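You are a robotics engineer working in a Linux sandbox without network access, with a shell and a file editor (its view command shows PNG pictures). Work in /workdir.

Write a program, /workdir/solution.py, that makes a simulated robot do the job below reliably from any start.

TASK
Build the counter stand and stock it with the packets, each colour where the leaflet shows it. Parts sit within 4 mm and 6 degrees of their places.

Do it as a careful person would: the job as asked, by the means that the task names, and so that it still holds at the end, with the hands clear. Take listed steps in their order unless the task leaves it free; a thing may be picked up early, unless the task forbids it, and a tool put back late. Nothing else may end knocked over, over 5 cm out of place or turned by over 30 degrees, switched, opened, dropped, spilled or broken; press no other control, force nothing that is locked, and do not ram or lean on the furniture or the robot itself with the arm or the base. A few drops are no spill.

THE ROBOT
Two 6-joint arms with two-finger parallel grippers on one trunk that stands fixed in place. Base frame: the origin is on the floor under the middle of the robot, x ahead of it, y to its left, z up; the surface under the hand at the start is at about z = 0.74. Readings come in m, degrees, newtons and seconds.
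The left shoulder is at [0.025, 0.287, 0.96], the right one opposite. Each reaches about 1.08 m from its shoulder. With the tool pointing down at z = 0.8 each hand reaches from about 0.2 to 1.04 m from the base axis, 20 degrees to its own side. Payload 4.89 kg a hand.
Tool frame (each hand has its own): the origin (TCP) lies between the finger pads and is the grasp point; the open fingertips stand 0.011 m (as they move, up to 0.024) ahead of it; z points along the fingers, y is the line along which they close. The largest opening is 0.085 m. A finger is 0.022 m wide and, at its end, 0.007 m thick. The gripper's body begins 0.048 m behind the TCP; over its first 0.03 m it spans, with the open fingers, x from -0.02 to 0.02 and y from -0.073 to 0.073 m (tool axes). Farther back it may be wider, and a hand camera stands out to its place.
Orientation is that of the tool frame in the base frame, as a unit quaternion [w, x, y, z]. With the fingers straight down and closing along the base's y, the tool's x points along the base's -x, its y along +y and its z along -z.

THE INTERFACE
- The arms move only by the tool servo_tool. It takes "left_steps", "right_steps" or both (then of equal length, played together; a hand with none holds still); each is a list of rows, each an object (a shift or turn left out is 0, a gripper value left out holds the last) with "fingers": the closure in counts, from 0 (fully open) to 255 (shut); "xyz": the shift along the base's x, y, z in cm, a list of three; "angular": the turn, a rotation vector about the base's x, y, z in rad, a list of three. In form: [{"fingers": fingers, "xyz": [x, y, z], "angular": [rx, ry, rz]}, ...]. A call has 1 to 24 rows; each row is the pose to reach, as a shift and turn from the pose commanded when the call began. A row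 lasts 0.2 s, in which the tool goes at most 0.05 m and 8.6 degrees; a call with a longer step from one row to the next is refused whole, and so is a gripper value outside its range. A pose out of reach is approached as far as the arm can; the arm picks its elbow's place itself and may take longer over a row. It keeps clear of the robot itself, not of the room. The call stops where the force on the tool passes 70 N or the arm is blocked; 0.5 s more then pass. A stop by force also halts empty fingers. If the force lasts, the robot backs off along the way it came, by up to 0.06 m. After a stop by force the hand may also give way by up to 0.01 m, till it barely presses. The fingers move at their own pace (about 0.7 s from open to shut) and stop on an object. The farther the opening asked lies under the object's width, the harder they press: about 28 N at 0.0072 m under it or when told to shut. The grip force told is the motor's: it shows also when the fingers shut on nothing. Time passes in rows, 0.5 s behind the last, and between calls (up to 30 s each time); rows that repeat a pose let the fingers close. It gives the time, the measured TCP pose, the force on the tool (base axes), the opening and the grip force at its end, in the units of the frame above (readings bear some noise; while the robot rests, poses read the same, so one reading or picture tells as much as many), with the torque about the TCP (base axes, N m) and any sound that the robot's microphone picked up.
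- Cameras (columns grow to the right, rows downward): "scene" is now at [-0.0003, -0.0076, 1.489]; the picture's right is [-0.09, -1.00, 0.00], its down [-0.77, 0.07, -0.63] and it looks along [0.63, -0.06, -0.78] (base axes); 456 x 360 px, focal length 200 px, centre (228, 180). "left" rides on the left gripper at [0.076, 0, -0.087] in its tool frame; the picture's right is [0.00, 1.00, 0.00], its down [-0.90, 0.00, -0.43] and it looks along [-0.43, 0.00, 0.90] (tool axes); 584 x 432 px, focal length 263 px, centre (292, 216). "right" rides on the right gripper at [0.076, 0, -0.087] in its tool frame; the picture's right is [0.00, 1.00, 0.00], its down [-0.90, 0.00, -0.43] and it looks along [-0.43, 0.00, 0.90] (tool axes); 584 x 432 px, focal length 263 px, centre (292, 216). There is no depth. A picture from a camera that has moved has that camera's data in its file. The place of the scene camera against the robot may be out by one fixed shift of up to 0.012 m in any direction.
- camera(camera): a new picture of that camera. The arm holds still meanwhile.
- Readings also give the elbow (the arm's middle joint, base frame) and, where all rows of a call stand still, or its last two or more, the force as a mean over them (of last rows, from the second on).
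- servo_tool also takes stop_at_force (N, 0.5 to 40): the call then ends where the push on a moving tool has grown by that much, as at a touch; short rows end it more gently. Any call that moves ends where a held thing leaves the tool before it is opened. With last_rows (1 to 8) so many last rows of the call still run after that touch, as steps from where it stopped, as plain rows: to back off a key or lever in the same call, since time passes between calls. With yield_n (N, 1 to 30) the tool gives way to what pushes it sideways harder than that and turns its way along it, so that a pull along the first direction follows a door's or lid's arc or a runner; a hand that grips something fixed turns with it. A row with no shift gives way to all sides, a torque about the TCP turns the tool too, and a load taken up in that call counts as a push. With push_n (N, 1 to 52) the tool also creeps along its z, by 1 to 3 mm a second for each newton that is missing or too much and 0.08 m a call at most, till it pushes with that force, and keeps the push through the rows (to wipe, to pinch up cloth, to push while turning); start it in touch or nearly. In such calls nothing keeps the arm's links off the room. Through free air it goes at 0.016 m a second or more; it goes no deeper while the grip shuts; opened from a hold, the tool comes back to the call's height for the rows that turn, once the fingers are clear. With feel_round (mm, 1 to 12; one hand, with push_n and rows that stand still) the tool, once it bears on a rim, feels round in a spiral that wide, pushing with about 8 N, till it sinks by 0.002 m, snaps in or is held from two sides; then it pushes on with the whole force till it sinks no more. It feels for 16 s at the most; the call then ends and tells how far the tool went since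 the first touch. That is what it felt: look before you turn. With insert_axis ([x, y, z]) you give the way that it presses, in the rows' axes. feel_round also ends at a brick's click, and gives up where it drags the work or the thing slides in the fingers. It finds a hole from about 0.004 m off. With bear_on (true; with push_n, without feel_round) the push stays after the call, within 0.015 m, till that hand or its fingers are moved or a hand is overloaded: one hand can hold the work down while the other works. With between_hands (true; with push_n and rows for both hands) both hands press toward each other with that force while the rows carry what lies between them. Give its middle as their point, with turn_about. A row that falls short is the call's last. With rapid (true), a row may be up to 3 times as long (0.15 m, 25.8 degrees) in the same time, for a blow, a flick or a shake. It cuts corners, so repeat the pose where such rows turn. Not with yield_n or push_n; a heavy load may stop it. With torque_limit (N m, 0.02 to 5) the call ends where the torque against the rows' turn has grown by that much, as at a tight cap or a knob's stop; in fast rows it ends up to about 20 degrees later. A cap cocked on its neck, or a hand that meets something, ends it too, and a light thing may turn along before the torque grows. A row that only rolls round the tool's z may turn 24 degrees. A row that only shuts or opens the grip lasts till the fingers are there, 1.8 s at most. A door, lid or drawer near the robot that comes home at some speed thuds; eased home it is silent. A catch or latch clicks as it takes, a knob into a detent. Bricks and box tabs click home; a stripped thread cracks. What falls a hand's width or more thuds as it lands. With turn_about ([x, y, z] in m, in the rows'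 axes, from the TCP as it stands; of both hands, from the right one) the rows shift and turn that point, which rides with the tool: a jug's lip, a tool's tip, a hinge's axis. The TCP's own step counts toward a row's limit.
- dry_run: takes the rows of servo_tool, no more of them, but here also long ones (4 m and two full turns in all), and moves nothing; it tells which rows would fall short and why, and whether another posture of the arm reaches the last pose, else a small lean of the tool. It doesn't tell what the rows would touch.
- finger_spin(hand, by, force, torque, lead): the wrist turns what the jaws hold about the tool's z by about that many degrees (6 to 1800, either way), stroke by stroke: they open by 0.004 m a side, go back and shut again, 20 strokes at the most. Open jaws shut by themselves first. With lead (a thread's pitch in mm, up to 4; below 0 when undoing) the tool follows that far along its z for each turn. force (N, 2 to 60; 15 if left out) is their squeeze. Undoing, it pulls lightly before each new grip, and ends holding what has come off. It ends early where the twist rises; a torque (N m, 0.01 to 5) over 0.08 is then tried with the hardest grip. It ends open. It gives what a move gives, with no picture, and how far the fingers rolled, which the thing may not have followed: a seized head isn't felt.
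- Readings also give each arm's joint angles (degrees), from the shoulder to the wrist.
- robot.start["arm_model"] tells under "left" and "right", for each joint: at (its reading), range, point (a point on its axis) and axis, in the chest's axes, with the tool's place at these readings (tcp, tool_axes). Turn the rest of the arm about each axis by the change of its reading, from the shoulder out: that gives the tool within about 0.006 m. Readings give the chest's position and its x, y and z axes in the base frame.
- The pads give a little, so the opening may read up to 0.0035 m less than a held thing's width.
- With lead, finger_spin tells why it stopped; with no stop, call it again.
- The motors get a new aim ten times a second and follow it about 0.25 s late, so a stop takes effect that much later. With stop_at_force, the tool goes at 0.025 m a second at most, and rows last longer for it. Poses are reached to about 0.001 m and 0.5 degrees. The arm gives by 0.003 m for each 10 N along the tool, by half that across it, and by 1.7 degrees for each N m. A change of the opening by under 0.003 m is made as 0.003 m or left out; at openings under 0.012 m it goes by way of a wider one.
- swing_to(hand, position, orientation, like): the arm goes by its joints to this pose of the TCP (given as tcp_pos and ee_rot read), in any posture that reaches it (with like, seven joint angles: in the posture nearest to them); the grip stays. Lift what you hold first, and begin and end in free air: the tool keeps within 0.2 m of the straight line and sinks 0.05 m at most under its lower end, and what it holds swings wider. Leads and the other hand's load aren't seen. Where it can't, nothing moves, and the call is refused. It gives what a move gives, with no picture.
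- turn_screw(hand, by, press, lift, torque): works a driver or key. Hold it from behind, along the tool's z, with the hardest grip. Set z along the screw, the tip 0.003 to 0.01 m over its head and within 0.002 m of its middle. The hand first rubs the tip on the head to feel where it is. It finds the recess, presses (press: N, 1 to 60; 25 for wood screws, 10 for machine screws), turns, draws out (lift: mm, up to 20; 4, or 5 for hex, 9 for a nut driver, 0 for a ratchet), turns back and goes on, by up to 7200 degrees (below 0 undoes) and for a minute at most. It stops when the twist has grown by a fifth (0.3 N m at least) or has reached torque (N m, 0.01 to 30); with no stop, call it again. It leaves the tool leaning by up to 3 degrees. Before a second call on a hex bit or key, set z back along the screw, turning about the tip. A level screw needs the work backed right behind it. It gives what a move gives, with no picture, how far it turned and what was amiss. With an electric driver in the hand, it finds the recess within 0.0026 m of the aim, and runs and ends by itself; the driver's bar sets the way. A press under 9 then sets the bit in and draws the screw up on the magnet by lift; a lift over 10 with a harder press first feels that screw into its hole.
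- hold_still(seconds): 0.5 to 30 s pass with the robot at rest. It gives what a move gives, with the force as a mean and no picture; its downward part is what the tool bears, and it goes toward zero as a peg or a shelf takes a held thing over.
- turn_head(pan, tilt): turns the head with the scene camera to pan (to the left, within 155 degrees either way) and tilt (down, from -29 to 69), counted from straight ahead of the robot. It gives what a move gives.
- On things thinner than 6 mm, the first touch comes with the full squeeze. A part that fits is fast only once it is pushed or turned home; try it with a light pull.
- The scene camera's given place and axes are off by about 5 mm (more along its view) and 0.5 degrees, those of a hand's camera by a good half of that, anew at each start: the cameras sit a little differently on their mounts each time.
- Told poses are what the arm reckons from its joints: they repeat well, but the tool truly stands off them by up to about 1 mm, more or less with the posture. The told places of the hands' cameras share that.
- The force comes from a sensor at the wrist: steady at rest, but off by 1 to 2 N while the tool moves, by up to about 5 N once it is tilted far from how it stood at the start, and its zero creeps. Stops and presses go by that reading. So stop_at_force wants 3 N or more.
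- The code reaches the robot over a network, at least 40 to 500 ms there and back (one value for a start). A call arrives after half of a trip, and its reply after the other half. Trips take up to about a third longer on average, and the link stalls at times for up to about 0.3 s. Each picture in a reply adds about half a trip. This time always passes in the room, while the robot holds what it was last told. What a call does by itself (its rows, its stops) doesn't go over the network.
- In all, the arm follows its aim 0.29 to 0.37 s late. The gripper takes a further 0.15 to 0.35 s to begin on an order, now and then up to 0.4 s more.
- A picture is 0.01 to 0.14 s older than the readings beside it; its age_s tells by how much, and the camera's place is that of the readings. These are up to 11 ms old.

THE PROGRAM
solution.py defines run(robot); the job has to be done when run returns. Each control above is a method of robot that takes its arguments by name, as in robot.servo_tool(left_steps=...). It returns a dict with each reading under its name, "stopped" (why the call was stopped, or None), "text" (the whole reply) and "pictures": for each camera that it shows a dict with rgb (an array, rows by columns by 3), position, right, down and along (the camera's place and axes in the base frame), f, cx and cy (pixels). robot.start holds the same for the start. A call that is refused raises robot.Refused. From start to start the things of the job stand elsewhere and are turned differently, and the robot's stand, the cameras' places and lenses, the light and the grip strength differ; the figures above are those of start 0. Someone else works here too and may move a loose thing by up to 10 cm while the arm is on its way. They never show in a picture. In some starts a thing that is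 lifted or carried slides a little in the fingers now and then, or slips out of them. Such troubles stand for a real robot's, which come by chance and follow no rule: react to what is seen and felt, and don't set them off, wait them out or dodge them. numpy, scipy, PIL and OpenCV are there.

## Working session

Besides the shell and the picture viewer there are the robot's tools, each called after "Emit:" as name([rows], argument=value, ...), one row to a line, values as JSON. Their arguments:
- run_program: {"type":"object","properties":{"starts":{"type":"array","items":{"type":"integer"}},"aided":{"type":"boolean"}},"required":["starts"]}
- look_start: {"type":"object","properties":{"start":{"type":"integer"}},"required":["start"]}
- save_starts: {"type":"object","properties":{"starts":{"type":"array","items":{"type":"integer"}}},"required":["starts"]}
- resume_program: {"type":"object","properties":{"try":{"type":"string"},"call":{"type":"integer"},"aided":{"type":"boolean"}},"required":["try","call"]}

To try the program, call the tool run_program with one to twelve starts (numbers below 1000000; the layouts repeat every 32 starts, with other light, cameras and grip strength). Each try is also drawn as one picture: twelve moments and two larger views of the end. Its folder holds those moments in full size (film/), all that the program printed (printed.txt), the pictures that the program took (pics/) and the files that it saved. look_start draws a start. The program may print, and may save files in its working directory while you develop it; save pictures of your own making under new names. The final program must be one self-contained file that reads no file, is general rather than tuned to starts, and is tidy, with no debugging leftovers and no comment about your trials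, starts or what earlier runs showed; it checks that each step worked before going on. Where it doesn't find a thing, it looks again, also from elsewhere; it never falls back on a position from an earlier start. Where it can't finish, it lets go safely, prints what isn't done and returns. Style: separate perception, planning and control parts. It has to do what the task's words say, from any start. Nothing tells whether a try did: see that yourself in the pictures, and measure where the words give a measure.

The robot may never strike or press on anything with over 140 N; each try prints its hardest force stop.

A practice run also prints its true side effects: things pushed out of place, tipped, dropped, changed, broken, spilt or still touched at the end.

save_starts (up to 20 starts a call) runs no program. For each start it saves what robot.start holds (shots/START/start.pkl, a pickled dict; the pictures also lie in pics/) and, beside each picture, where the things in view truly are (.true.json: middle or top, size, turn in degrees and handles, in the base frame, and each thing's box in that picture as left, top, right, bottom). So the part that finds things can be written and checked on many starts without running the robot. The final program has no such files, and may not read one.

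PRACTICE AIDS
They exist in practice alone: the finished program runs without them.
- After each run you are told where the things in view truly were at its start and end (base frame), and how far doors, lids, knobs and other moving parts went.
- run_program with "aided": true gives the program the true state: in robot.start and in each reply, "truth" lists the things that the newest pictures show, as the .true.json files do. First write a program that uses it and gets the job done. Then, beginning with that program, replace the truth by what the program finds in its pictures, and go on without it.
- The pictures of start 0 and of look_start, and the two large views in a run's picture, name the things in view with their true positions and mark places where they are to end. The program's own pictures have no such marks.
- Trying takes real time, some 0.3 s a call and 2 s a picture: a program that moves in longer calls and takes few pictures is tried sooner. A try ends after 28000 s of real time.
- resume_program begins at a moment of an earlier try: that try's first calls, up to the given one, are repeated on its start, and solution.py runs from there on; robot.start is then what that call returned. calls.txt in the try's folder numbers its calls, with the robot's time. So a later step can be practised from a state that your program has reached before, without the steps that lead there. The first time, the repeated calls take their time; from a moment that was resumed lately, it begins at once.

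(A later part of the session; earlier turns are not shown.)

```bash
cd /workdir; wc -c solution.py; sed -n 1,560p solution.py
```

```text
124821 solution.py
"""Builds the counter stand and stocks it with the packets as the leaflet shows."""
from collections import Counter
from contextlib import suppress
from dataclasses import dataclass
from functools import cache
from itertools import chain, islice, product

import cv2
import numpy as np
from scipy.ndimage import label, map_coordinates, maximum_filter
from scipy.spatial.distance import cdist
from scipy.spatial.transform import Rotation

# =====================================================================================
# Geometry. Poses are 4 x 4 matrices, lengths are in m and angles in degrees.
# =====================================================================================

MM = 0.001
UP = np.array([0.0, 0.0, 1.0])
TABLE = 0.74


def shift(x=0.0, y=0.0, z=0.0):
    pose = np.eye(4)
    pose[:3, 3] = x, y, z
    return pose


def turn(axis, degrees):
    pose = np.eye(4)
    pose[:3, :3] = Rotation.from_euler(axis, degrees, degrees=True).as_matrix()
    return pose


def twist(vectors):
    """The pose of a shift and a rotation vector, six numbers in all; or a row of such poses."""
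    poses = np.tile(np.eye(4), (*vectors.shape[:-1], 1, 1))
    poses[..., :3, 3] = vectors[..., :3]
    poses[..., :3, :3] = Rotation.from_rotvec(vectors[..., 3:]).as_matrix()
    return poses


def untwist(pose):
    return np.r_[pose[:3, 3], Rotation.from_matrix(pose[:3, :3]).as_rotvec()]


def inverse(pose):
    result = np.eye(4)
    result[:3, :3] = pose[:3, :3].T
    result[:3, 3] = -pose[:3, :3].T @ pose[:3, 3]
    return result


def apply(pose, points):
    return np.asarray(points) @ pose[:3, :3].T + pose[:3, 3]


def upright(x, y, z, yaw=0.0):
    return shift(x, y, z) @ turn("z", yaw)


def moved(pose, x=0.0, y=0.0, z=0.0):
    """The pose shifted along the base's axes."""
    return shift(x, y, z) @ pose


def yaw_of(pose):
    return float(np.degrees(np.arctan2(pose[1, 0] - pose[0, 1], pose[0, 0] + pose[1, 1])))


def lean_of(pose):
    return float(np.degrees(np.arccos(np.clip(pose[2, 2], -1, 1))))


def wrap(degrees, period=360.0):
    return (degrees + period / 2) % period - period / 2


def gap(a, b):
    """How far two poses are apart: (distance, angle)."""
    between = untwist(inverse(a) @ b)
    return float(np.linalg.norm(between[:3])), float(np.degrees(np.linalg.norm(between[3:])))


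def unit(vectors):
    return vectors / np.maximum(np.linalg.norm(vectors, axis=-1, keepdims=True), 1e-12)


def dot(first, second):
    return (first * second).sum(-1)


DOWN = turn("y", 180)


# =====================================================================================
# The parts. Each frame has z up and, in the finished stand, x pointing to the back.
# =====================================================================================

def hues(colours):
    """ln(red / green) and ln(green / blue)."""
    r, g, b = np.moveaxis(np.log(np.maximum(colours, 0) + 6), -1, 0)
    return r - g, g - b


@dataclass(frozen=True)
class Tint:
    """A kind of colour: the ranges of both hues, its darkest level, and the level from which it bleaches."""
    red: tuple
    yellow: tuple
    darkest: float = 30
    bleached: float = 999

    def __call__(self, colours):
        """How well each colour fits, from 0 to 1."""
        share = np.clip((colours.max(-1) - self.darkest) / 15, 0, 1)
        for value, (low, high) in zip(hues(colours), (self.red, self.yellow)):
            share = share * np.clip(0.5 + np.minimum(value - low, high - value) / 0.05, 0, 1)
        return np.maximum(share, np.clip((colours.min(-1) - self.bleached) / 10, 0, 1))


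WOOD = Tint((-0.02, 0.45), (0.25, 0.9))
CREAM = Tint((0.0, 0.15), (0.085, 0.24), darkest=70, bleached=222)
CRIMSON = Tint((0.36, 1.3), (-0.36, 0.1))
PINK = Tint((0.42, 1.4), (-0.65, -0.17))
GREEN = Tint((-1.3, -0.3), (0.22, 0.9))
WHITE = Tint((-0.06, 0.09), (-0.05, 0.15), darkest=70, bleached=222)
PURPLE = Tint((0.2, 0.5), (-0.65, -0.3))
TABLE_GREEN = Tint((-0.25, -0.1), (0.08, 0.24))
TABLE_HUES = np.array([-0.147, 0.145])

WOOD_LIGHT = np.array([1.0, 0.0, -0.5])
CREAM_LIGHT = np.array([0.15, 0.3, 0.55])


def block(x0, x1, y0, y1, z0, z1):
    """A box given in mm, as its lowest and highest corner in m."""
    return np.sort(np.array([[x0, y0, z0], [x1, y1, z1]], float), axis=0) * MM


def within(points, boxes, margin=0.0):
    if not len(boxes):
        return np.zeros(len(points), bool)
    spots = points[:, None, :]
    return ((spots > boxes[:, 0] - margin) & (spots < boxes[:, 1] + margin)).all(2).any(1)


def lattice(low, high, step):
    """Points that fill a box, corners included, at most a step apart."""
    counts = np.ceil((high - low) / step).astype(int) + 1
    return np.array(list(product(*(np.linspace(a, b, n) for a, b, n in zip(low, high, counts)))))


class Shape:
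    """Boxes, holes and upright cylinders of one tint, with sample points along their edges.

    With light, the upper face at each edge is brighter, in that mix of the colour channels,
    than what lies beside it. Without, only the outline counts. Boxes of film show no edges
    and hide nothing. The shape is the same after a turn of period degrees about z.
    """

    def __init__(self, name, tint=None, solids=(), holes=(), rods=(), rings=(), film=(), light=None, period=360):
        self.name, self.tint, self.light, self.period = name, tint, light, period
        self.solids = np.array(solids).reshape(-1, 2, 3)
        self.holes = np.array(holes).reshape(-1, 2, 3)
        self.rods = np.array(rods, float).reshape(-1, 5) * MM
        self.opaque = np.concatenate([self.solids, self._rod_boxes(0.7)])
        self.blocks = np.concatenate([self.solids, self._rod_boxes(0.9), np.reshape(film, (-1, 2, 3))])
        self.bounds = np.array([self.blocks[:, 0].min(0), self.blocks[:, 1].max(0)])
        self.middle = self.bounds.mean(0)
        if tint is not None:
            samples = self._creases() + [sample for ring in rings for sample in self._ring(*ring)]
            self.creases = np.array(samples).reshape(-1, 4, 3)
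            self.skin = np.concatenate([lattice(*corners, 0.012) for corners in self.blocks])

    def _rod_boxes(self, share):
        return np.reshape([[[x - share * r, y - share * r, z0], [x + share * r, y + share * r, z1]]
                           for x, y, r, z0, z1 in self.rods], (-1, 2, 3))

    def _filled(self, points):
        return within(points, self.solids) & ~within(points, self.holes)

    def _creases(self):
        """(point, tangent, face normal, face normal) along every outer edge of the boxes."""
        axes, samples = np.eye(3), {}
        signs = list(product((-1, 1), repeat=2))
        for corners, along in product(np.concatenate([self.solids, self.holes]), range(3)):
            a, b = [k for k in (2, 1, 0) if k != along]
            low, high = corners[:, along]
            count = round(2.5 * np.sqrt((high - low) / MM))
            for i, j in product((0, 1), repeat=2):
                points = np.zeros((count, 3))
                points[:, along] = low + (high - low) * (np.arange(count) + 2) / (count + 3)
                points[:, a], points[:, b] = corners[i, a], corners[j, b]
                filled = np.array([self._filled(points + 1e-4 * (s * axes[a] + t * axes[b]))
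                                   for s, t in signs]).T
                for point, quadrants in zip(points, filled):
                    if quadrants.sum() == 1:
                        s, t = signs[quadrants.argmax()]
                        key = (along, *np.round(point / 2e-4))
                        samples[key] = point, axes[along], -s * axes[a], -t * axes[b]
        return list(samples.values())

    @staticmethod
    def _ring(x, y, z, radius, outward):
        angles = np.linspace(0, 2 * np.pi, max(12, round(4 * radius)), endpoint=False)
        rays = np.c_[np.cos(angles), np.sin(angles), np.zeros(len(angles))]
        return [((np.array([x, y, z]) + radius * ray) * MM, np.cross(UP, ray), UP if z > 0 else -UP, outward * ray)
                for ray in rays]

    def edges(self, eye, up):
        """Points, tangents and outward directions of the edges that face the eye."""
        points, tangents, first, second = self.creases.transpose(1, 0, 2)
        sight = unit(eye - points)
        facing = (sight * first).sum(1), (sight * second).sum(1)
        both = (facing[0] > 0.03) & (facing[1] > 0.03)
        leads = np.where(both, first @ up > second @ up, facing[0] > facing[1])
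        lit = (np.maximum(first @ up, second @ up) > 0.7) & (np.where(leads, *facing) > 0.2)
        keep = np.where(both, lit & (self.light is not None), np.maximum(*facing) > 0.12)
        groups = [(points[keep], tangents[keep], np.where(leads[:, None], second, first)[keep])]
        for x, y, radius, z0, z1 in self.rods:
            heights = np.arange(z0 + 0.002, z1 - 0.001, 0.003)
            to_eye = np.array([eye[0] - x, eye[1] - y, 0.0])
            distance = np.linalg.norm(to_eye)
            near = radius / max(distance, radius)
            for side in (-1, 1) if near < 0.35 else ():
                ray = (near * to_eye + side * np.sqrt(1 - near ** 2) * np.cross(UP, to_eye)) / distance
                line = np.array([x, y, 0.0]) + radius * ray + heights[:, None] * UP
                groups.append((line, np.tile(UP, (len(line), 1)), np.tile(ray, (len(line), 1))))
        return [np.concatenate(column) for column in zip(*groups)]

    def edge_strength(self, points, colours):
        """How strongly each row of colours, taken half a pixel apart, steps off the shape."""
        steps = colours[:, :-2] - colours[:, 2:]
        if self.light is not None:
            return dot(steps, self.light(points).reshape(-1, 1, 3))
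        own, unwanted = (np.pad(share, ((0, 0), (3, 3)), mode="edge") for share in self.shares(points, colours))
        gate = own[:, :-8] * (1 - unwanted[:, 8:])
        return 0.7 * np.linalg.norm(steps, axis=2) * cv2.dilate(gate.astype(np.float32), np.ones((1, 5)))

    def shares(self, points, colours):
        """How well the colours suit the inner side of these edge samples, and how ill the outer side."""
        return [self.tint(colours)] * 2


class Dowel(Shape):
    """All of it but the tip may be seen against other wood, and its pin may be black in the fingers' shade."""

    def shares(self, points, colours):
        heights = points[:, 2:]
        shaded = np.clip((50 - colours.max(-1)) / 15, 0, 1) * (heights > self.rods[1, 3])
        share = np.maximum(self.tint(colours), shaded)
        return share, share * (heights > self.bounds[1, 2] - MM / 2)


class Packet(Shape):
    """A ring biscuit in clear film, with a round sticker that is brighter than the rest in that mix."""

    def __init__(self, colour, tint, mix):
        self.mix = np.array(mix)
        super().__init__(f"{colour} packet", tint, rings=[(0, 0, 17, 13, 1)], light=lambda _: self.mix, period=180,
                         film=[block(-30, 30, -29, 29, 6.5, 10.5), block(-15, 15, -15, 15, 0, 17)])


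class PalePacket(Packet):
    """Its sticker may look lighter or darker than the biscuit, or the same; so the biscuit's outline counts too."""

    def edges(self, eye, up):
        rays = self.creases[:, 3]
        hubs = 0.0108 * rays + 0.0085 * UP
        sight = unit(eye - hubs)
        outward = unit(rays * sight[:, 2:] - UP * dot(rays, sight)[:, None]) * np.sign(eye[2])
        outline = hubs + 0.0082 * outward, np.cross(sight, outward), outward
        return [np.concatenate(column) for column in zip(super().edges(eye, up), outline)]

    def edge_strength(self, points, colours):
        return 0.5 * np.linalg.norm(colours[:, :-2] - colours[:, 2:], axis=2)


def pocket_row(x, bottom, floor, top):
    walls = block(x - 37, x + 37, -107, 107, bottom, top)
    return walls, [block(x - 33, x + 33, y - 33, y + 33, floor, top) for y in (-70, 0, 70)]


def base_shape():
    walls, pockets = pocket_row(-94, 12, 13, 24)
    slots = [block(-27.55, 73.55, y - 3.55, y + 3.55, 0, 12.6) for y in (-117, 117)]
    return Shape("base", WOOD, [block(-135, 135, -133, 133, 0, 12.6), walls], pockets + slots,
                 rods=[(119.6, y, 12, 13, 41.5) for y in (-85, 85)],
                 rings=[(119.6, y, 41.5, r, s) for y in (-85, 85) for r, s in ((12, 1), (6.6, -1))],
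                 light=lambda p: np.where((p[:, 2:] > 0.014) & (p[:, :1] < 0), CREAM_LIGHT, WOOD_LIGHT))


def shelf_shape():
    walls, pockets = pocket_row(0, 0, 5, 15)
    ears = [block(-20, 20, 107 * s, 127 * s, 0, 12) for s in (-1, 1)]
    slots = [block(-10.8, 10.8, 113.2 * s, 120.8 * s, 0, 12) for s in (-1, 1)]
    return Shape("shelf", CREAM, [walls] + ears, pockets + slots,
                 light=lambda _: CREAM_LIGHT, period=180)


BASE, SHELF = base_shape(), shelf_shape()
BASE_RIMS = Shape("rims", solids=[block(-135, 135, 116 * s, 134 * s, 0, 13) for s in (-1, 1)])
SIDE = Shape("side", CRIMSON, [block(-50, 50, -3, 3, 0, 11), block(-76, 2, -3, 3, 11, 46),
                               block(2, 76, -3, 3, 11, 81), block(-49, -29, -3, 3, 46, 60),
                               block(29, 49, -3, 3, 81, 95)])
POST = Dowel("post", WOOD, rods=[(0, 0, 6, 0, 115), (0, 0, 3.8, 115, 132)],
             rings=[(0, 0, 0, 5.5, 1), (0, 0, 132, 3, 1)], period=0)
HEADER = Shape("header", CRIMSON, [block(-7, 7, -110, 110, 0, 60)], period=180)
PACKETS = (Packet("green", GREEN, (-1, 1, 0)), PalePacket("white", WHITE, (0.3, 0.4, 0.3)),
           Packet("pink", PINK, (0.7, -0.7, 0)))


def resting(shape, axis, *angles):
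    """The shape's poses after these turns, resting on z = 0 with its middle over the origin."""
    poses = [turn(axis, angle) @ shift(*-shape.middle) for angle in angles]
    return [moved(pose, z=-apply(pose, shape.skin)[:, 2].min()) for pose in poses]


def look_alikes(shape):
    """The turns about its middle after which the shape is easily mistaken for itself."""
    turns = {BASE: [turn("z", angle) for angle in (90, 180, 270)]}
    turns |= dict.fromkeys((SHELF, POST, HEADER), [turn("x", 180)])
    return [shift(*shape.middle) @ turned @ shift(*-shape.middle) for turned in turns.get(shape, ())]


RESTS = {shape: resting(shape, "x", 0) for shape in (SHELF, *PACKETS)} | {
    SIDE: resting(SIDE, "x", 90, -90), POST: resting(POST, "x", 90),
    HEADER: resting(HEADER, "y", 0, 90, -90) + resting(HEADER, "x", 90, -90)}


def tray_shape(x, y):
    rims = [block(s * x, s * (x - 6), -y, y, 0, 14) for s in (-1, 1)]
    rims += [block(-x, x, s * y, s * (y - 6), 0, 14) for s in (-1, 1)]
    return Shape("tray", solids=[block(-x, x, -y, y, 0, 3.5)] + rims)


TRAY_FLOOR = TABLE + 0.0037
PARTS_TRAY, PACKET_TRAY = tray_shape(154, 162), tray_shape(158, 134)
HOLDERS = {SIDE: Shape("rack", solids=[block(-57, 57, 4 * s, 10 * s, 0, 11) for s in (-1, 1)]),
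           POST: Shape("holder", solids=[block(-13, 13, -13, 13, 0, 22)]),
           HEADER: Shape("holder", solids=[block(8 * s, 17 * s, -118, 118, 0, 10) for s in (-1, 1)])}
LEAFLET = Shape("leaflet", solids=[block(0, 120, -220, 220, 0, 305)])
UNKNOWN = Shape("things not yet seen", solids=[block(0, 800, 0, 1230, 0, 145), block(640, 800, 0, 600, 0, 280)])
ROOM = Shape("room", solids=[block(-30, 830, -30, 2200, -200, 0), block(790, 1000, -200, 2200, 0, 1200),
                             block(-400, 1000, -200, 10, 0, 1200)])
TRUNK = Shape("trunk", solids=[block(-300, 180, -600, 600, 0, 820), block(-20, 140, -500, 500, 820, 1030)])


@dataclass(frozen=True, eq=False)
class Place:
    """Where a part belongs on the base, how far it is slid down into its seat, and onto which parts."""
    name: str
    shape: Shape
    pose: np.ndarray
    depth: float
    supports: tuple = ()

    def seats(self):
        """The part's poses on the base that all come to the same."""
        return [self.pose @ turn("z", angle) for angle in range(0, 360, self.shape.period or 30)]

    def seat_like(self, pose):
        return min(self.seats(), key=lambda seat: gap(seat, pose)[1])

    def holds(self, pose):
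        """Whether a thing with this pose on the base is in the place."""
        offset = inverse(self.seat_like(pose)) @ pose
        if self.shape in PACKETS:
            return (np.abs(offset[:3, 3]) < (0.0055, 0.0055, 0.003)).all()
        straight = lean_of(offset) < 4 if self.shape is POST else gap(offset, np.eye(4))[1] < 3
        return straight and np.linalg.norm(offset[:3, 3]) < 0.0035


SIDES = tuple(Place(f"{name} side", SIDE, shift(0.023, y, 0.0016), 0.011)
              for name, y in (("right", -0.117), ("left", 0.117)))
SHELVES = tuple(Place(f"{name} shelf", SHELF, shift(x, 0, z), 0.014, SIDES)
                for name, x, z in (("lower", -0.016, 0.0476), ("upper", 0.062, 0.0826)))
POSTS = tuple(Place(f"{name} post", POST, shift(0.1196, y, 0.0126), 0.029)
              for name, y in (("right", -0.085), ("left", 0.085)))
SIGN = Place("header", HEADER, shift(0.1196, 0, 0.1276), 0.018, POSTS)
ASSEMBLY = (*SIDES, *SHELVES, *POSTS, SIGN)


def pockets(rows):
    """The places of the packets, from the right, given their shapes in rows from the front and from the left."""
    levels = (("front", -0.094, 0.0126, 0.0114), ("middle", -0.016, 0.0526, 0.01), ("back", 0.062, 0.0876, 0.01))
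    return [Place(f"{row[index].name} at the {level} {column}", row[index], shift(x, y, z), depth)
            for index, column, y in ((2, "right", -0.07), (1, "centre", 0), (0, "left", 0.07))
            for (level, x, z, depth), row in zip(levels, rows)]


# =====================================================================================
# The gripper's outline, in the tool frame.
# =====================================================================================

def tip_of(opening):
    """How far the fingertips stand ahead of the TCP at this opening."""
    return float(np.interp(opening, [0, 0.02, 0.04, 0.06, 0.085], [0.024, 0.0235, 0.0215, 0.018, 0.011]))


def gripper_hulls(opening):
    """Corners of convex pieces that cover what a hand's camera sees of its own gripper."""
    half, tip = opening / 2, tip_of(opening)
    hulls = [list(product((-0.02, 0.02), (-0.024, 0.024), (-0.07, -0.048)))]
    for side in (-1, 1):
        def corners(depth, across, along):
            return list(product((-depth, depth), side * np.array(across), along))
        end = corners(0.011, (half, half + 0.007), [tip])
        back = corners(0.011, (half, half + 0.013), [tip - 0.007])
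        root = corners(0.011, (half, half + 0.013), [tip - 0.036])
        joint = corners(0.014, (half + 0.002, half + 0.032), (tip - 0.046, tip - 0.052))
        links = (corners(0.019, (half, half + 0.012), [tip - 0.052]) + corners(0.019, (0.006, 0.02), [-0.076])
                 + corners(0.016, [0.064 + 0.12 * opening], [-0.06 - 0.33 * opening]))
        hulls += [end + back + root, root + joint, joint + links]
    return [np.array(corners) for corners in hulls]


@cache
def gripper_spheres(opening):
    """Rows of x, y, z and radius that fill the gripper and its camera."""
    half, tip = opening / 2 / MM, tip_of(opening) / MM
    knuckle, crank = np.array([half + 22, tip - 53]), np.array([56 + 0.12 * half, -63 - 0.52 * half])
    finger = [(x, half + 3.5, tip - 3.5, 3.5) for x in (-7.8, 0, 7.8)]
    finger += [(x, half + 6.5, tip - back, 6.5) for x in (-5, 5) for back in (13, 23, 33)]
    finger += [(x, *spot) for x in (-5, 5) for spot in ((half + 9, tip - 46, 9), (*knuckle, 12))]
    finger += [(0, *(knuckle + share * (crank - knuckle)), 17) for share in (0.5, 1)]
    finger += [(x, half / 2 + 10, tip / 2 - 62, 10) for x in (-10, 10)] + [(0, 12, -68, 20), (0, 22, -90, 24)]
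    body = [(0, 0, z, 41) for z in (-130, -170, -210)]
    body += [(85, 0, -98, 24), (55, 0, -114, 12), (-43, 0, -96, 22), (-43, 0, -110, 22)]
    return np.concatenate([finger, np.array(finger) * [1, -1, 1, 1], body]) * MM


# =====================================================================================
# Perception, first part: pictures, and fitting the parts' edges to them.
# =====================================================================================

MOUNT = shift(0.0763, 0, -0.0866) @ turn("y", -25.49) @ turn("z", 90)


class Camera:
    """A camera, how it truly sits against the place that the robot tells, and its colour cast."""

    def __init__(self, name):
        self.name, self.error, self.gain = name, np.eye(4), None

    def balanced(self, image):
        """The image without the cast, which the first picture of the table top, the greenest wide area, tells."""
        if self.gain is None:
            both = np.stack(hues(cv2.blur(image, (7, 7))), -1)
            plausible = (np.abs(both - TABLE_HUES).max(-1) < 0.14) & (image[..., 1] > 60)
            greenness = (both[..., 1] - both[..., 0]) * plausible
            level = np.percentile(greenness, 97)
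            if level < 0.16:
                return image
            red, yellow = TABLE_HUES - np.median(both[greenness > level - 0.07], axis=0)
            self.gain = np.exp([red, 0, -yellow]).astype(np.float32)
        return image * self.gain


class View:
    """One picture. From a hand, it comes with both tools' poses, its own opening and the other arm."""

    def __init__(self, camera, picture, tools=None, opening=None, other_arm=()):
        self.camera, self.tools = camera, dict(tools or {})
        self.told = shift(*picture["position"])
        axes = np.array([picture["right"], picture["down"], picture["along"]]).T
        self.told[:3, :3] = Rotation.from_matrix(axes).as_matrix()
        self.focal, self.centre = picture["f"], np.array([picture["cx"], picture["cy"]]) - 0.5
        self.image = camera.balanced(cv2.GaussianBlur(picture["rgb"].astype(np.float32), (0, 0), 0.6))
        self.free = np.ones(self.image.shape[:2], np.uint8)
        self._tinted = {}
        if tools:
            tool = self.told @ inverse(MOUNT)
            tool[:3, 3] = tools[camera.name][:3, 3]
            self.tools[camera.name], self.told = tool, tool @ MOUNT
            self._mask_robot(tool, opening, other_arm)

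    @property
    def pose(self):
        return self.told @ self.camera.error

    def pixels(self, local):
        return self.focal * local[..., :2] / np.maximum(local[..., 2:], 1e-3) + self.centre

    def project(self, points):
        return self.pixels(apply(inverse(self.pose), points))

    def sample(self, pixels):
        grid = np.asarray(pixels, np.float32)
        return cv2.remap(self.image, grid[..., 0], grid[..., 1], cv2.INTER_LINEAR)

    def tinted(self, tint):
        if tint not in self._tinted:
            self._tinted[tint] = tint(self.image).astype(np.float32)
        return self._tinted[tint]

    def flattened(self, image, frame, cells, step, free=None):
        """The image laid on a grid in the frame's x-y plane (rows along x), and where it shows."""
        plane = (inverse(self.pose) @ frame)[:3][:, [1, 0, 3]] * [step, step, 1]
        lens = np.array([[self.focal, 0, self.centre[0]], [0, self.focal, self.centre[1]], [0, 0, 1]])
        flat, shown = (cv2.warpPerspective(picture, lens @ plane, (int(cells[1]), int(cells[0])),
                                           flags=cv2.INTER_LINEAR | cv2.WARP_INVERSE_MAP)
                       for picture in (image, self.free if free is None else free))
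        depth = np.add.outer(plane[2, 1] * np.arange(cells[0]), plane[2, 0] * np.arange(cells[1]))
        return flat, (shown > 0) & (depth + plane[2, 2] > 0.03)

    def shows(self, pixels):
        columns, rows = np.round(np.clip(pixels, -9, 9999)).astype(int).T
        height, width = self.free.shape
        inside = (columns > 3) & (columns < width - 4) & (rows > 3) & (rows < height - 4)
        return inside & (self.free[rows.clip(0, height - 1), columns.clip(0, width - 1)] > 0)

    def free_of(self, bodies):
        """The pixels that show neither the robot nor these bodies."""
        free = self.free.copy()
        for body in bodies:
            for corners in body.shape.blocks:
                self._blank(free, apply(body.pose_with(self.tools), lattice(*corners, 0.07)))
        return free

    def _blank(self, mask, points):
        local = apply(inverse(self.pose), points)
        pixels = self.pixels(local[local[:, 2] > 0])
        if len(pixels) > 2:
            cv2.fillConvexPoly(mask, cv2.convexHull(np.round(pixels.clip(-3e4, 3e4)).astype(np.int32)), 0)

    def _mask_robot(self, tool, opening, other_arm):
        for corners in gripper_hulls(opening):
            self._blank(self.free, apply(tool, corners))
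        for *centre, radius in other_arm:
            local = apply(inverse(self.pose), centre)
            if local[2] > 0.4 * np.linalg.norm(local):
                size = self.focal * radius * np.linalg.norm(local) / local[2] ** 2
                cv2.circle(self.free, self.pixels(local).round().astype(int).tolist(), round(size), 0, -1)
        self.free = cv2.erode(self.free, np.ones((7, 7), np.uint8))


@dataclass(eq=False)
class Body:
    """A thing and its pose: in the robot's frame, on another body, or in the named hand's tool frame.

    Of a lost one, the pose is the last one known.
    """
    shape: Shape
    pose: np.ndarray
    parent: "Body" = None
    holder: str = None
    lost: bool = False
    seen: int = 0
    matched: float = 0.0

    def pose_with(self, tools):
        if self.holder is not None:
            return tools[self.holder] @ self.pose
        return self.pose if self.parent is None else self.parent.pose @ self.pose

    @property
    def merit(self):
        """How much the last fit spoke for the pose."""
```

```bash
cd /workdir; sed -n 561,1080p solution.py
```

```text
        return self.seen * (self.matched - 0.4)

    @property
    def lying(self):
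        """The pose in the robot's frame, of a body that isn't held."""
        return self.pose_with({})

    @property
    def centre(self):
        return apply(self.lying, self.shape.middle)

    def free(self, tools=None):
        """Takes the body off its parent or out of its hand, where it is."""
        self.pose, self.parent, self.holder = self.pose_with(tools), None, None


def hidden(points, eye, bodies, tools):
    """Which points the bodies hide from the eye."""
    result = np.zeros(len(points), bool)
    for body in bodies if len(points) else ():
        to_body = inverse(body.pose_with(tools))
        start = apply(to_body, points)
        way = apply(to_body, eye) - start
        way = np.where(np.abs(way) < 1e-9, 1e-9, way)[:, None, :]
        low = (body.shape.opaque[:, 0] + 1e-4 - start[:, None, :]) / way
        high = (body.shape.opaque[:, 1] - 1e-4 - start[:, None, :]) / way
        enter, leave = np.minimum(low, high).max(2), np.maximum(low, high).min(2)
        result |= ((leave > enter) & (leave > 0.002) & (enter < 1)).any(1)
    return result


@dataclass
class EdgeMatch:
    points: np.ndarray
    normals: np.ndarray
    targets: np.ndarray
    weights: np.ndarray


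def visible_edges(body, view, others):
    """The body's edge samples in view: points, their pixels and the outward image normals.

    An outline doesn't show against a body of the same colour behind it.
    """
    pose = body.pose_with(view.tools)
    to_camera = inverse(view.pose) @ pose
    points, tangents, outward = body.shape.edges(inverse(to_camera)[:3, 3], pose[2, :3])
    local = apply(to_camera, points)
    pixels = view.pixels(local)
    along = view.pixels(apply(to_camera, points + MM * tangents)) - pixels
    away = view.pixels(apply(to_camera, points + MM * outward)) - pixels
    normals = unit(along[:, ::-1] * [1, -1])
    normals *= np.sign((normals * away).sum(1))[:, None]
    keep = (local[:, 2] > 0.03) & view.shows(pixels)
    keep &= np.linalg.norm(along, axis=1) > 0.25 * MM * view.focal / np.maximum(local[:, 2], 0.03)
    bodies = [body] + [other for other in others if other is not body]
    keep[keep] = ~hidden(apply(pose, points[keep]), view.pose[:3, 3], bodies, view.tools)
    if body.shape.tint is CRIMSON:
        alike, spots = [other for other in bodies[1:] if other.shape.tint is CRIMSON], apply(pose, points[keep])
        keep[keep] = ~hidden(spots, 2 * spots - view.pose[:3, 3], alike, view.tools)
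    return points[keep], pixels[keep], normals[keep]


def match_edges(body, view, others, reach):
    """Looks across each edge sample, up to reach pixels, for the edge in the picture."""
    points, pixels, normals = visible_edges(body, view, others)
    if not len(points):
        return None
    offsets = np.arange(-reach - 1.5, reach + 1.51, 0.5)
    colours = view.sample(pixels[:, None, :] + offsets[None, :, None] * normals[:, None, :])
    fall = body.shape.edge_strength(points, colours)
    before, here, after = fall[:, :-2], fall[:, 1:-1], fall[:, 2:]
    places = offsets[2:-2]
    merit = np.where((here >= before) & (here > after), here, 0) / (1 + (places / reach) ** 2)
    best = merit.argmax(1)
    rows = np.arange(len(points))
    a, b, c = before[rows, best], here[rows, best], after[rows, best]
    place = places[best] + 0.25 * (c - a) / np.maximum(2 * b - a - c, 1e-3)
    strength = np.where(merit[rows, best] > 0, b, 0)
    weights = np.clip((strength - 2.5) / 8.0, 0, 1)
    return EdgeMatch(points, normals, pixels + np.clip(place, -reach, reach)[:, None] * normals, weights)


def edge_errors(match, body, view):
    """Pixel errors across the edges, and how twists of the body, its parent and the camera change them."""
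    to_camera = inverse(view.pose) @ body.pose_with(view.tools)
    local = apply(to_camera, match.points)
    errors = ((view.pixels(local) - match.targets) * match.normals).sum(1)
    depth = np.maximum(local[:, 2:], 0.01)
    slope = view.focal / depth * np.c_[match.normals, -(match.normals * local[:, :2]).sum(1) / depth[:, 0]]
    own = slope @ to_camera[:3, :3]
    above = own @ body.pose[:3, :3].T
    return errors, {body: np.c_[own, np.cross(match.points, own)],
                    body.parent: np.c_[above, np.cross(apply(body.pose, match.points), above)],
                    view.camera: -np.c_[slope, np.cross(local, slope)]}


def sigmas(x=0.0, y=0.0, z=0.0, roll=0.0, pitch=0.0, yaw=0.0):
    """How far (mm, degrees) a pose may be from its guess, along and about its own axes."""
    return np.r_[np.array([x, y, z]) * MM, np.radians([roll, pitch, yaw])]


ROUGH = sigmas(2.5, 2.5, 2.5, 0.4, 0.4, 0.4)
STEADY = sigmas(0.4, 0.4, 0.4, 0.08, 0.08, 0.08)
SCATTER = np.random.default_rng(0).normal(size=(40, 6))


def fit(freedoms, views, others=(), reaches=(7, 5, 3, 2, 2), cameras=(), sway=STEADY, anchor=None):
    """Fits the poses of bodies, and the errors of cameras, to the edges in the views.

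    freedoms maps each body to its sigmas; sway is how far the told pose of each view but the
    anchor may be out. Each body is left with the count of its samples in view and the share
    of them that met an edge.
    """
    bodies = list(freedoms)
    everything = bodies + [other for other in others if other not in freedoms]
    column = {thing: slice(6 * i, 6 * i + 6) for i, thing in enumerate(bodies + list(cameras) + list(views))}
    prior = np.concatenate([freedoms[body] for body in bodies] + [sigmas(3, 3, 3, 0.5, 0.5, 0.5)] * len(cameras)
                           + [sway * (view is not anchor) for view in views])
    stiffness = 1 / np.maximum(prior, 1e-8) ** 2
    start = {body: body.pose for body in bodies} | {camera: camera.error for camera in cameras}
    told = {view: view.told for view in views}
    state = np.zeros(len(prior))
    for reach in reaches:
        matches = [(body, view, match_edges(body, view, everything, reach)) for view in views for body in bodies]
        for _ in range(3):
            normal, slope = np.diag(stiffness), stiffness * state
            tally = {body: np.zeros(2) for body in bodies}
            for body, view, match in (entry for entry in matches if entry[2] is not None):
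                errors, changes = edge_errors(match, body, view)
                changes[view] = changes[view.camera]
                things = [thing for thing in changes if thing in column]
                places = np.r_[tuple(column[thing] for thing in things)]
                rows = np.hstack([changes[thing] for thing in things])
                weights = match.weights / (1 + (errors / (0.25 * reach)) ** 2)
                normal[np.ix_(places, places)] += rows.T @ (rows * weights[:, None])
                slope[places] += rows.T @ (errors * weights)
                tally[body] += len(errors), ((np.abs(errors) < 1.2) & (match.weights > 0.15)).sum()
            state = state - np.linalg.solve(normal, slope)
            for body in bodies:
                body.pose = start[body] @ twist(state[column[body]])
            for camera in cameras:
                camera.error = start[camera] @ twist(state[column[camera]])
            for view in views:
                view.told = told[view] @ twist(state[column[view]])
    for view in views:
        view.told = told[view]
    for body in bodies:
        body.seen, body.matched = int(tally[body][0]), tally[body][1] / max(tally[body][0], 1)


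def fit_best(body, guesses, play, views, others, least_match=0.0, **options):
    """Fits one body; if much of it meets no edge, again from the guesses, and keeps a clearly better outcome."""
    def outcome(pose):
        body.pose = pose
        fit({body: play}, views, others, **options)
        return body.merit, body.pose, body.seen, body.matched

    best = outcome(body.pose)
    if body.seen > 20 and body.matched < 0.8:
        rival = max(map(outcome, guesses), key=lambda result: result[0])
        if rival[0] > best[0] + 0.12 * best[2] and rival[3] > least_match:
            best = rival
    _, body.pose, body.seen, body.matched = best


def fit_widely(body, play, views, others, **options):
    """Fits a body that may be well off its pose; a held one may have slid along the pads and swung between them."""
    if body.holder is not None and body.shape not in PACKETS:
        fit_best(body, twist(sigmas(10, 0, 10, 0, 15) * SCATTER) @ body.pose, play, views, others, 0.65, **options)
    else:
        fit_best(body, body.pose @ twist(2 * play * SCATTER), play, views, others, **options)


def fit_tumbled(body, views, others):
    """Fits a body whose pose is but roughly known, from guesses scattered about the best one so far."""
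    middle = shift(*body.shape.middle)
    spans = (body.shape.skin - body.shape.middle).var(0)
    play = np.r_[1, 1, 1, 0.8 / np.sqrt(spans.sum() - spans)]
    for spread, scatter in ((0.012, SCATTER), (0.012, -SCATTER), (0.007, SCATTER)):
        guesses = body.pose @ middle @ twist(spread * play * scatter) @ inverse(middle)
        fit_best(body, guesses, 0.005 * play, views, others, sway=ROUGH)


def play_in_grip(body):
    """The sigmas of a held body: it may slide along the pads and turn about the closing axis."""
    closing = np.abs(body.pose[1, :3]) > 0.7
    slide = np.where(closing, 0.6, (5, 5, 1) if body.shape in (POST, *PACKETS) else 5)
    return sigmas(*slide, *np.where(closing, 5, 0.6) * (body.shape not in PACKETS))


def play_at_rest(body):
    """The sigmas of a body that has been measured where it lies: it may be a little off sideways."""
    vertical = np.abs(body.pose[2, :3]) > 0.7
    return sigmas(*np.where(vertical, 0.1, 2), *np.where(vertical, 1, 0.2) * (body.shape not in PACKETS))


def play_in_seat(body):
    """The sigmas of a body that has just been let go in its place."""
    if body.shape in PACKETS:
        return sigmas(3, 3, 3)
    return sigmas(1, 1, 1.5, 1, 1, 1 if body.shape.period else 0)


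# =====================================================================================
# Perception, second part: finding the table and the parts.
# =====================================================================================

TABLE_SIZE = np.array([0.8, 1.23])
CELL = 0.002
LAYER = 0.006


def find_table(view):
    """The near right corner of the table top, or None: its outline has green inside and none outside."""
    origin, step, band = np.array([0.0, -1.2]), 0.005, 10
    share, shown = view.flattened(view.tinted(TABLE_GREEN), shift(*origin, TABLE), (280, 460), step)
    inside = np.pad(np.zeros(np.round(TABLE_SIZE / step).astype(int) - 2 * band, np.float32), band, constant_values=1)
    scores = cv2.matchTemplate(share * shown, np.pad(inside, band, constant_values=-1), cv2.TM_CCORR) / inside.sum()
    cell = np.array(np.unravel_index(scores.argmax(), scores.shape))
    return origin + step * (cell + band) if scores.max() > 0.35 else None


def find_cloths(views, area):
    """The purple cloths in the area, as low boxes that hide nothing."""
    step, corner = 0.01, np.r_[area[0], TABLE]
    size = np.ceil((area[1] - area[0]) / step).astype(int)
    flats = [view.flattened(view.tinted(PURPLE), shift(*corner + 0.01 * UP), size, step) for view in views]
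    patches, count = label(sum((share - 0.4) * shown for share, shown in flats) > 0)
    cloths = []
    for cells in (np.argwhere(patches == index + 1) for index in range(count)):
        rows = [step * np.pad(cells[cells[:, 0] == row], ((0, 0), (0, 1))) for row in np.unique(cells[:, 0])]
        boxes = [(row[0] - (step / 2, step / 2, 0), row[-1] + (step / 2, step / 2, 0.03)) for row in rows]
        if len(cells) > 50:
            cloths.append(Body(Shape("cloth", film=boxes), shift(*corner)))
    return cloths


def around(point, radius):
    """A square area, as its lowest and highest x and y."""
    return np.array([point[:2] - radius, point[:2] + radius])


def evidence(view, shape, known=()):
    """How well each pixel suits a further body of the shape, and which pixels count.

    Known things of its colour are blanked out; but before the base a post still shows as a narrow bright strip.
    """
    share, covers = view.tinted(shape.tint), [body for body in known if body.shape.tint in (shape.tint, None)]
    for base in [body for body in covers if body.shape is BASE]:
        width = int(0.0125 * view.focal / np.linalg.norm(view.pose[:3, 3] - base.centre)) | 1
        ridges = cv2.morphologyEx(np.log(view.image[..., 0] + 6), cv2.MORPH_TOPHAT, np.ones((width, width)))
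        share = share * np.clip(ridges / 0.07, view.free_of([base]), 1)
        covers[covers.index(base)] = Body(BASE_RIMS, base.pose)
    return share, view.free_of(covers)


def occupancy(views, signs, corner, cells):
    """For a level grid, how much the evidence of the views agrees that each point belongs to a body."""
    flats = [view.flattened(share, shift(*corner), cells, CELL, mask) for view, (share, mask) in zip(views, signs)]
    share, shown = (np.array(column) for column in zip(*flats))
    count = shown.sum(0)
    mean = (share * shown).sum(0) / np.maximum(count, 1)
    least = np.where(shown, share, 1).min(0)
    sure = np.minimum(0.4 + 0.3 * count, 1) if len(views) > 1 else 1
    return np.where(count > 0, sure * (mean + least) / 2, 0.3).astype(np.float32)


def template(shape, rest):
    """Points well inside the resting shape, and points just beside it. Of the base, only the plate counts."""
    blocks = shape.blocks[:1] if shape is BASE else shape.blocks
    core = np.concatenate([lattice(*(np.array([low, high]) + np.minimum((high - low) / 2, 0.005) * [[1], [-1]]), 0.01)
                           for low, high in blocks])
    halo = lattice(shape.bounds[0] - 0.01, shape.bounds[1] + 0.01, 0.007)
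    halo = apply(rest, halo[~within(halo, blocks, 0.007) & within(halo, blocks, 0.013)])
    core = apply(rest, core)
    low, high = core[:, 2].min(), core[:, 2].max()
    halo = halo[(halo[:, 2] > low - 0.005) & (halo[:, 2] < high + (0.015 if high - low > 0.02 else 0.005))]
    draw = np.random.default_rng(0)
    far = np.linalg.norm(halo[:, :2] - core[:, :2].mean(0), axis=1) ** 4
    return core[draw.permutation(len(core))[:90]], halo[draw.choice(len(halo), 90, p=far / far.sum())]


def upright_guesses(shape, views, floor, area, count):
    """The scores and poses, upright on the floor within the area, that the colours suit best."""
    pad = int(np.linalg.norm(np.abs(shape.bounds).max(0) + 0.02) / CELL)
    spots = np.ceil((area[1] - area[0]) / CELL).astype(int)
    stride = 1 if shape is POST else 2
    signs = [evidence(view, shape) for view in views]

    @cache
    def layer(index):
        return occupancy(views, signs, (*(area[0] - pad * CELL), TABLE + index * LAYER), spots + 2 * pad)

    def mean_at(points):
        cells = np.round((points - TABLE * UP) / [CELL, CELL, LAYER]).astype(int) + [pad, pad, 0]
        return sum(layer(k)[i:i + spots[0]:stride, j:j + spots[1]:stride] for i, j, k in cells) / len(cells)

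    core, halo = template(shape, shift(z=floor))
    yaws = np.arange(0, max(shape.period, 1), 4)
    scores = np.array([mean_at(apply(turn("z", yaw), core)) - 0.8 * mean_at(apply(turn("z", yaw), halo))
                       for yaw in yaws])
    peaks = (scores == maximum_filter(scores, (7, 9, 9), mode=("wrap", "nearest", "nearest"))) & (scores > 0.15)
    found = [(scores[k, i, j], upright(*(area[0] + CELL * stride * np.array([i, j])), floor, yaws[k]))
             for k, i, j in np.argwhere(peaks)]
    return sorted(found, key=lambda guess: -guess[0])[:count]


def relief(bodies, corner, cells):
    """For a level grid, about how high the bodies rise over the table."""
    points = np.concatenate([apply(body.lying, lattice(*corners, 0.02)) for body in bodies
                             for corners in body.shape.blocks]) - corner
    spots = np.round(points[:, :2] / CELL).astype(int)
    inside, heights = ((spots >= 0) & (spots < cells)).all(1), np.zeros(cells)
    np.maximum.at(heights, tuple(spots[inside].T), points[inside, 2])
    return maximum_filter(heights, 15)


def tumbled_guesses(shape, views, area, known, count):
    """The same for any way of lying on the table or on the known bodies, by a random search."""
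    draw = np.random.default_rng(0)
    flat = min(RESTS[shape], key=lambda rest: apply(rest, shape.middle)[2])
    flat = moved(flat, *-apply(flat, shape.middle))
    core, halo = template(shape, flat)
    points = np.concatenate([core, halo])
    corner, steps = np.r_[area[0], TABLE], np.array([CELL, CELL, LAYER / 2])
    signs, cells = [evidence(view, shape, known) for view in views], np.ceil((area[1] - area[0]) / CELL).astype(int)
    volume = np.stack([occupancy(views, signs, corner + height * UP, cells)
                       for height in np.arange(0, 0.2, steps[2])], -1)
    ground = relief(known, corner, cells) / steps[2]

    def score(poses):
        spots = (poses[:, :3, :3] @ points.T + poses[:, :3, 3:] - corner[:, None]) / steps[:, None]
        values = map_coordinates(volume, spots.swapaxes(0, 1), order=1)
        x, y, z = spots[:, :, :len(core)].swapaxes(0, 1)
        afloat = (z - map_coordinates(ground, (x, y), order=0)).min(1) - 10
        amiss = np.maximum(-z.min(1), 0) + np.maximum(afloat, 0)
        return values[:, :len(core)].mean(1) - 0.8 * values[:, len(core):].mean(1) - 0.05 * amiss

    size = 24000
    poses = np.tile(np.eye(4), (size, 1, 1))
    tilts = draw.normal(size=(size, 2)) * draw.choice([3, 15, 90], (size, 1)) + 180 * draw.integers(2, size=(size, 2))
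    poses[:, :3, :3] = Rotation.from_euler("xyz", np.c_[tilts, draw.uniform(0, 360, size)], degrees=True).as_matrix()
    weights = np.maximum(volume - 0.3, 1e-3).ravel().astype(float) ** 3
    voxels = np.array(np.unravel_index(draw.choice(volume.size, size, p=weights / weights.sum()), volume.shape)).T
    poses[:, :3, 3] = corner + steps * voxels - dot(poses[:, :3, :3], draw.choice(core, size)[:, None, :])
    poses = poses[np.argsort(-score(poses))[:400]]
    scores = score(poses)
    for scale in np.geomspace(1, 0.08, 160):
        rivals = poses @ twist(scale * sigmas(10, 10, 6, 10, 10, 12) * draw.normal(size=(len(poses), 6)))
        rival_scores = score(rivals)
        better = rival_scores > scores
        poses[better], scores[better] = rivals[better], rival_scores[better]
    found = []
    for index in np.argsort(-scores):
        pose = poses[index] @ flat
        skin = apply(pose, shape.skin)
        if len(found) < count and all(cdist(skin, apply(other, shape.skin)).min(1).max() > 0.02 for _, other in found):
            found.append((scores[index], pose))
    return found


def overlap(a, b):
    """The share of one body that lies in or right at another that it could be mistaken for."""
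    if a.shape.tint is CRIMSON and b.shape.tint is not CRIMSON:
        return 0.0
    return within(apply(inverse(b.lying) @ a.lying, a.shape.skin), b.shape.blocks, 0.002).mean()


def print_height(body, views):
    """How much paler the upper half of the header's faces is than the lower, where there is no print."""
    total = 0.0
    for view in views:
        face = 0.007 * np.sign(apply(inverse(body.lying), view.pose[:3, 3])[0])
        upper = lattice(np.array([face, -0.1, 0.036]), np.array([face, 0.1, 0.048]), 0.004)
        pixels = np.array([view.project(apply(body.lying, spots)) for spots in (upper, upper - 0.024 * UP)])
        redness = hues(view.sample(pixels))[0]
        total += (redness[1] - redness[0])[view.shows(pixels[0]) & view.shows(pixels[1])].sum()
    return total


def right_way_round(body, play, views, others):
    """The body, or one of its look-alikes if that suits the views better."""
    rivals = [Body(body.shape, body.pose @ turned) for turned in look_alikes(body.shape)]
    for rival in rivals:
        fit({rival: play}, views, others, sway=ROUGH)
    return max([body, *rivals], key=lambda one: print_height(one, views) if one.shape is HEADER else one.merit)


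def by_its_ends(post, views, known):
    """The post's pose, slid along itself or turned end over end to suit the width that the views show along it."""
    stations, slides = np.arange(-50, 183), np.arange(-35, 36)
    along = stations - slides[:, None]
    profiles = np.interp([along, 132 - along], (-1, 1, 114, 116, 131, 133), (0, 1, 1, 0.62, 0.62, 0))
    misfits = 0.03 * np.abs(slides) + [[0], [1]]
    for view in views:
        x, y, _ = apply(inverse(post.pose), view.pose[:3, 3])
        strip = post.pose @ turn("z", np.degrees(np.arctan2(y, x))) @ turn("y", -90) @ shift(stations[0] * MM, -0.011)
        image, mask = evidence(view, POST, known)
        share, shown = view.flattened(image, strip, (len(stations), 23), MM, mask)
        widths, seen = share.sum(1), shown.all(1)
        shaft = widths[seen & (np.abs(stations - 66) < 45)]
        if len(shaft) > 15 and np.median(shaft) > 8:
            misfits = misfits + np.abs(profiles - widths / np.median(shaft))[..., seen].sum(-1)
    flipped, slide = np.unravel_index(misfits.argmin(), misfits.shape)
    return post.pose @ shift(z=slides[slide] * MM) @ (look_alikes(POST)[0] if flipped else np.eye(4))


def find_parts(shape, guesses, play, views, count, known=(), fixtures=()):
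    """Up to count bodies of the shape, other than the known ones, whose edges the views bear out."""
    tried, found, others = [], [], [*known, *fixtures]
    for score, pose in guesses:
        body = Body(shape, pose)
        if all(overlap(body, other) < 0.5 for other in known):
            fit({body: play}, views, others, sway=ROUGH)
            if body.seen > 40:
                tried.append((body.matched + score, body))
    for merit, body in sorted(tried, key=lambda entry: -entry[0]):
        apart = all(overlap(body, other) < 0.4 for other in [*found, *known])
        if len(found) < count and apart and merit > (1.23 if shape is POST else 0.95):
            found.append(right_way_round(body, play, views, others))
    return [body for body in found if body.matched > 0.35]


# =====================================================================================
# Perception, third part: the packets and the leaflet.
# =====================================================================================

STICKER_HEIGHT, FILM_HEIGHT = 0.017, 0.0085


def band_mean(image, inner, outer, quarter=None):
    """At each cell, the mean over a ring around it, or over a quarter of that; radii are in cells."""
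    span = np.arange(-int(outer), int(outer) + 1)
    places = span[:, None] + 1j * span[None, :]
    kernel = (np.abs(places) >= inner) & (np.abs(places) <= outer)
    if quarter is not None:
        kernel &= np.abs(np.angle(places * 1j ** quarter)) <= np.pi / 4
    return cv2.filter2D(image.astype(np.float32), -1, (kernel / kernel.sum()).astype(np.float32))


def sticker_likeness(shape, views, masks, frame, cells):
    """For a level grid, how much the views show the shape's sticker there, from 0 to 1."""
    total, count = 0, 0
    for view, mask in zip(views, masks):
        flat, shown = view.flattened(view.image, frame, cells, CELL, mask)
        mix = flat @ shape.mix
        beside = np.sort([band_mean(mix, 7.5, 11, quarter) for quarter in range(4)], axis=0)[2:].mean(0)
        contrast = np.maximum(band_mean(mix, 0, 5.5) - beside, 0)
        contrast = contrast / np.hypot(contrast, 25)
        whole = band_mean(shown, 0, 8) > 0.97
        total = total + whole * contrast * band_mean(shape.tint(flat), 0, 5.5) ** 2
        count = count + whole
    return total / np.maximum(count, 1)


def find_packets(shape, views, floors, area, known=(), covers=()):
    """The likely packets of the shape, other than the known ones, at one of these heights; the best first.

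    Each is left with its sticker's likeness as the share that matched.
    """
    masks = [view.free_of(covers) for view in views]
    corner = area[0] - 0.025
    cells = np.ceil((area[1] + 0.025 - corner) / CELL).astype(int)
    likeness = np.array([sticker_likeness(shape, views, masks, shift(*corner, floor + STICKER_HEIGHT), cells)
                         for floor in floors])
    likeness *= np.pad(np.ones(cells - 20), 10)
    peaks = np.argwhere((likeness == maximum_filter(likeness, 25)) & (likeness > 0.25))
    found, known = [], [other for other in known if other.shape in PACKETS]
    for peak in sorted(peaks, key=lambda cell: -likeness[tuple(cell)]):
        body = Body(shape, shift(*(corner + CELL * peak[1:]), floors[peak[0]]), matched=likeness[tuple(peak)])
        if all(np.linalg.norm(body.centre - other.centre) > 0.028 for other in (*known, *found)):
            found.append(body)
    return found


def fit_packet(body, views):
    """Fits a packet as lying level, unless a tilt as on a rim suits the views clearly better."""
    tilted = Body(body.shape, body.pose)
    for one, play in ((body, sigmas(2, 2, 2)), (tilted, sigmas(3, 3, 3, 15, 15))):
        fit_widely(one, play, views, (), reaches=(5, 4, 3, 2))
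    if 10 < lean_of(tilted.pose) < 35 and tilted.matched > max(body.matched + 0.05, 0.62):
        body.pose, body.matched = tilted.pose, tilted.matched


def blurred(image, sigma):
    return cv2.GaussianBlur(image, (0, 0), sigma)


def on_straight_edges(image):
    """Where the image changes much more one way than the other."""
    down, across = np.gradient(blurred(image, 0.5))
    a, b, c = (blurred(square, 6) for square in (down * down, down * across, across * across))
    return np.hypot(a - c, 2 * b) > 0.66 * (a + c)


def film_yaw(body, views):
    """How far the packet's clear film is turned against the body's pose, within a quarter turn.

    Creases and glints roughen the picture inside the film's square; outside, it is smooth but for rims.
    """
    step, half = 0.0005, 110
    frame = body.lying @ shift(-half * step, -half * step, FILM_HEIGHT)
    span = (np.arange(2 * half + 1) - half) * step
    places = span[:, None] + 1j * span[None, :]
    yaws = np.arange(-45, 45)
    scores = np.zeros(len(yaws))
    for view in views:
        grey, shown = view.flattened(np.log(view.image.mean(2) + 20), frame, places.shape, step)
        detail = blurred(grey, 1.2) - blurred(grey, 2.4)
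        shown &= (np.abs(places) > 0.024) & ~on_straight_edges(detail)
        if shown.mean() < 0.1:
            continue
        rough = np.abs(detail[shown])
        rough = np.minimum(rough / max(np.median(rough), 1e-6), 4)
        for index, yaw in enumerate(yaws):
            turned = places[shown] * np.exp(-1j * np.radians(yaw))
            out = np.maximum(np.abs(turned.real), np.abs(turned.imag)) - 0.030
            weights = np.tanh(-out / MM) * np.exp(-(out / 0.006) ** 2)
            scores[index] += weights @ (rough - 1.5) / np.abs(weights).sum()
```

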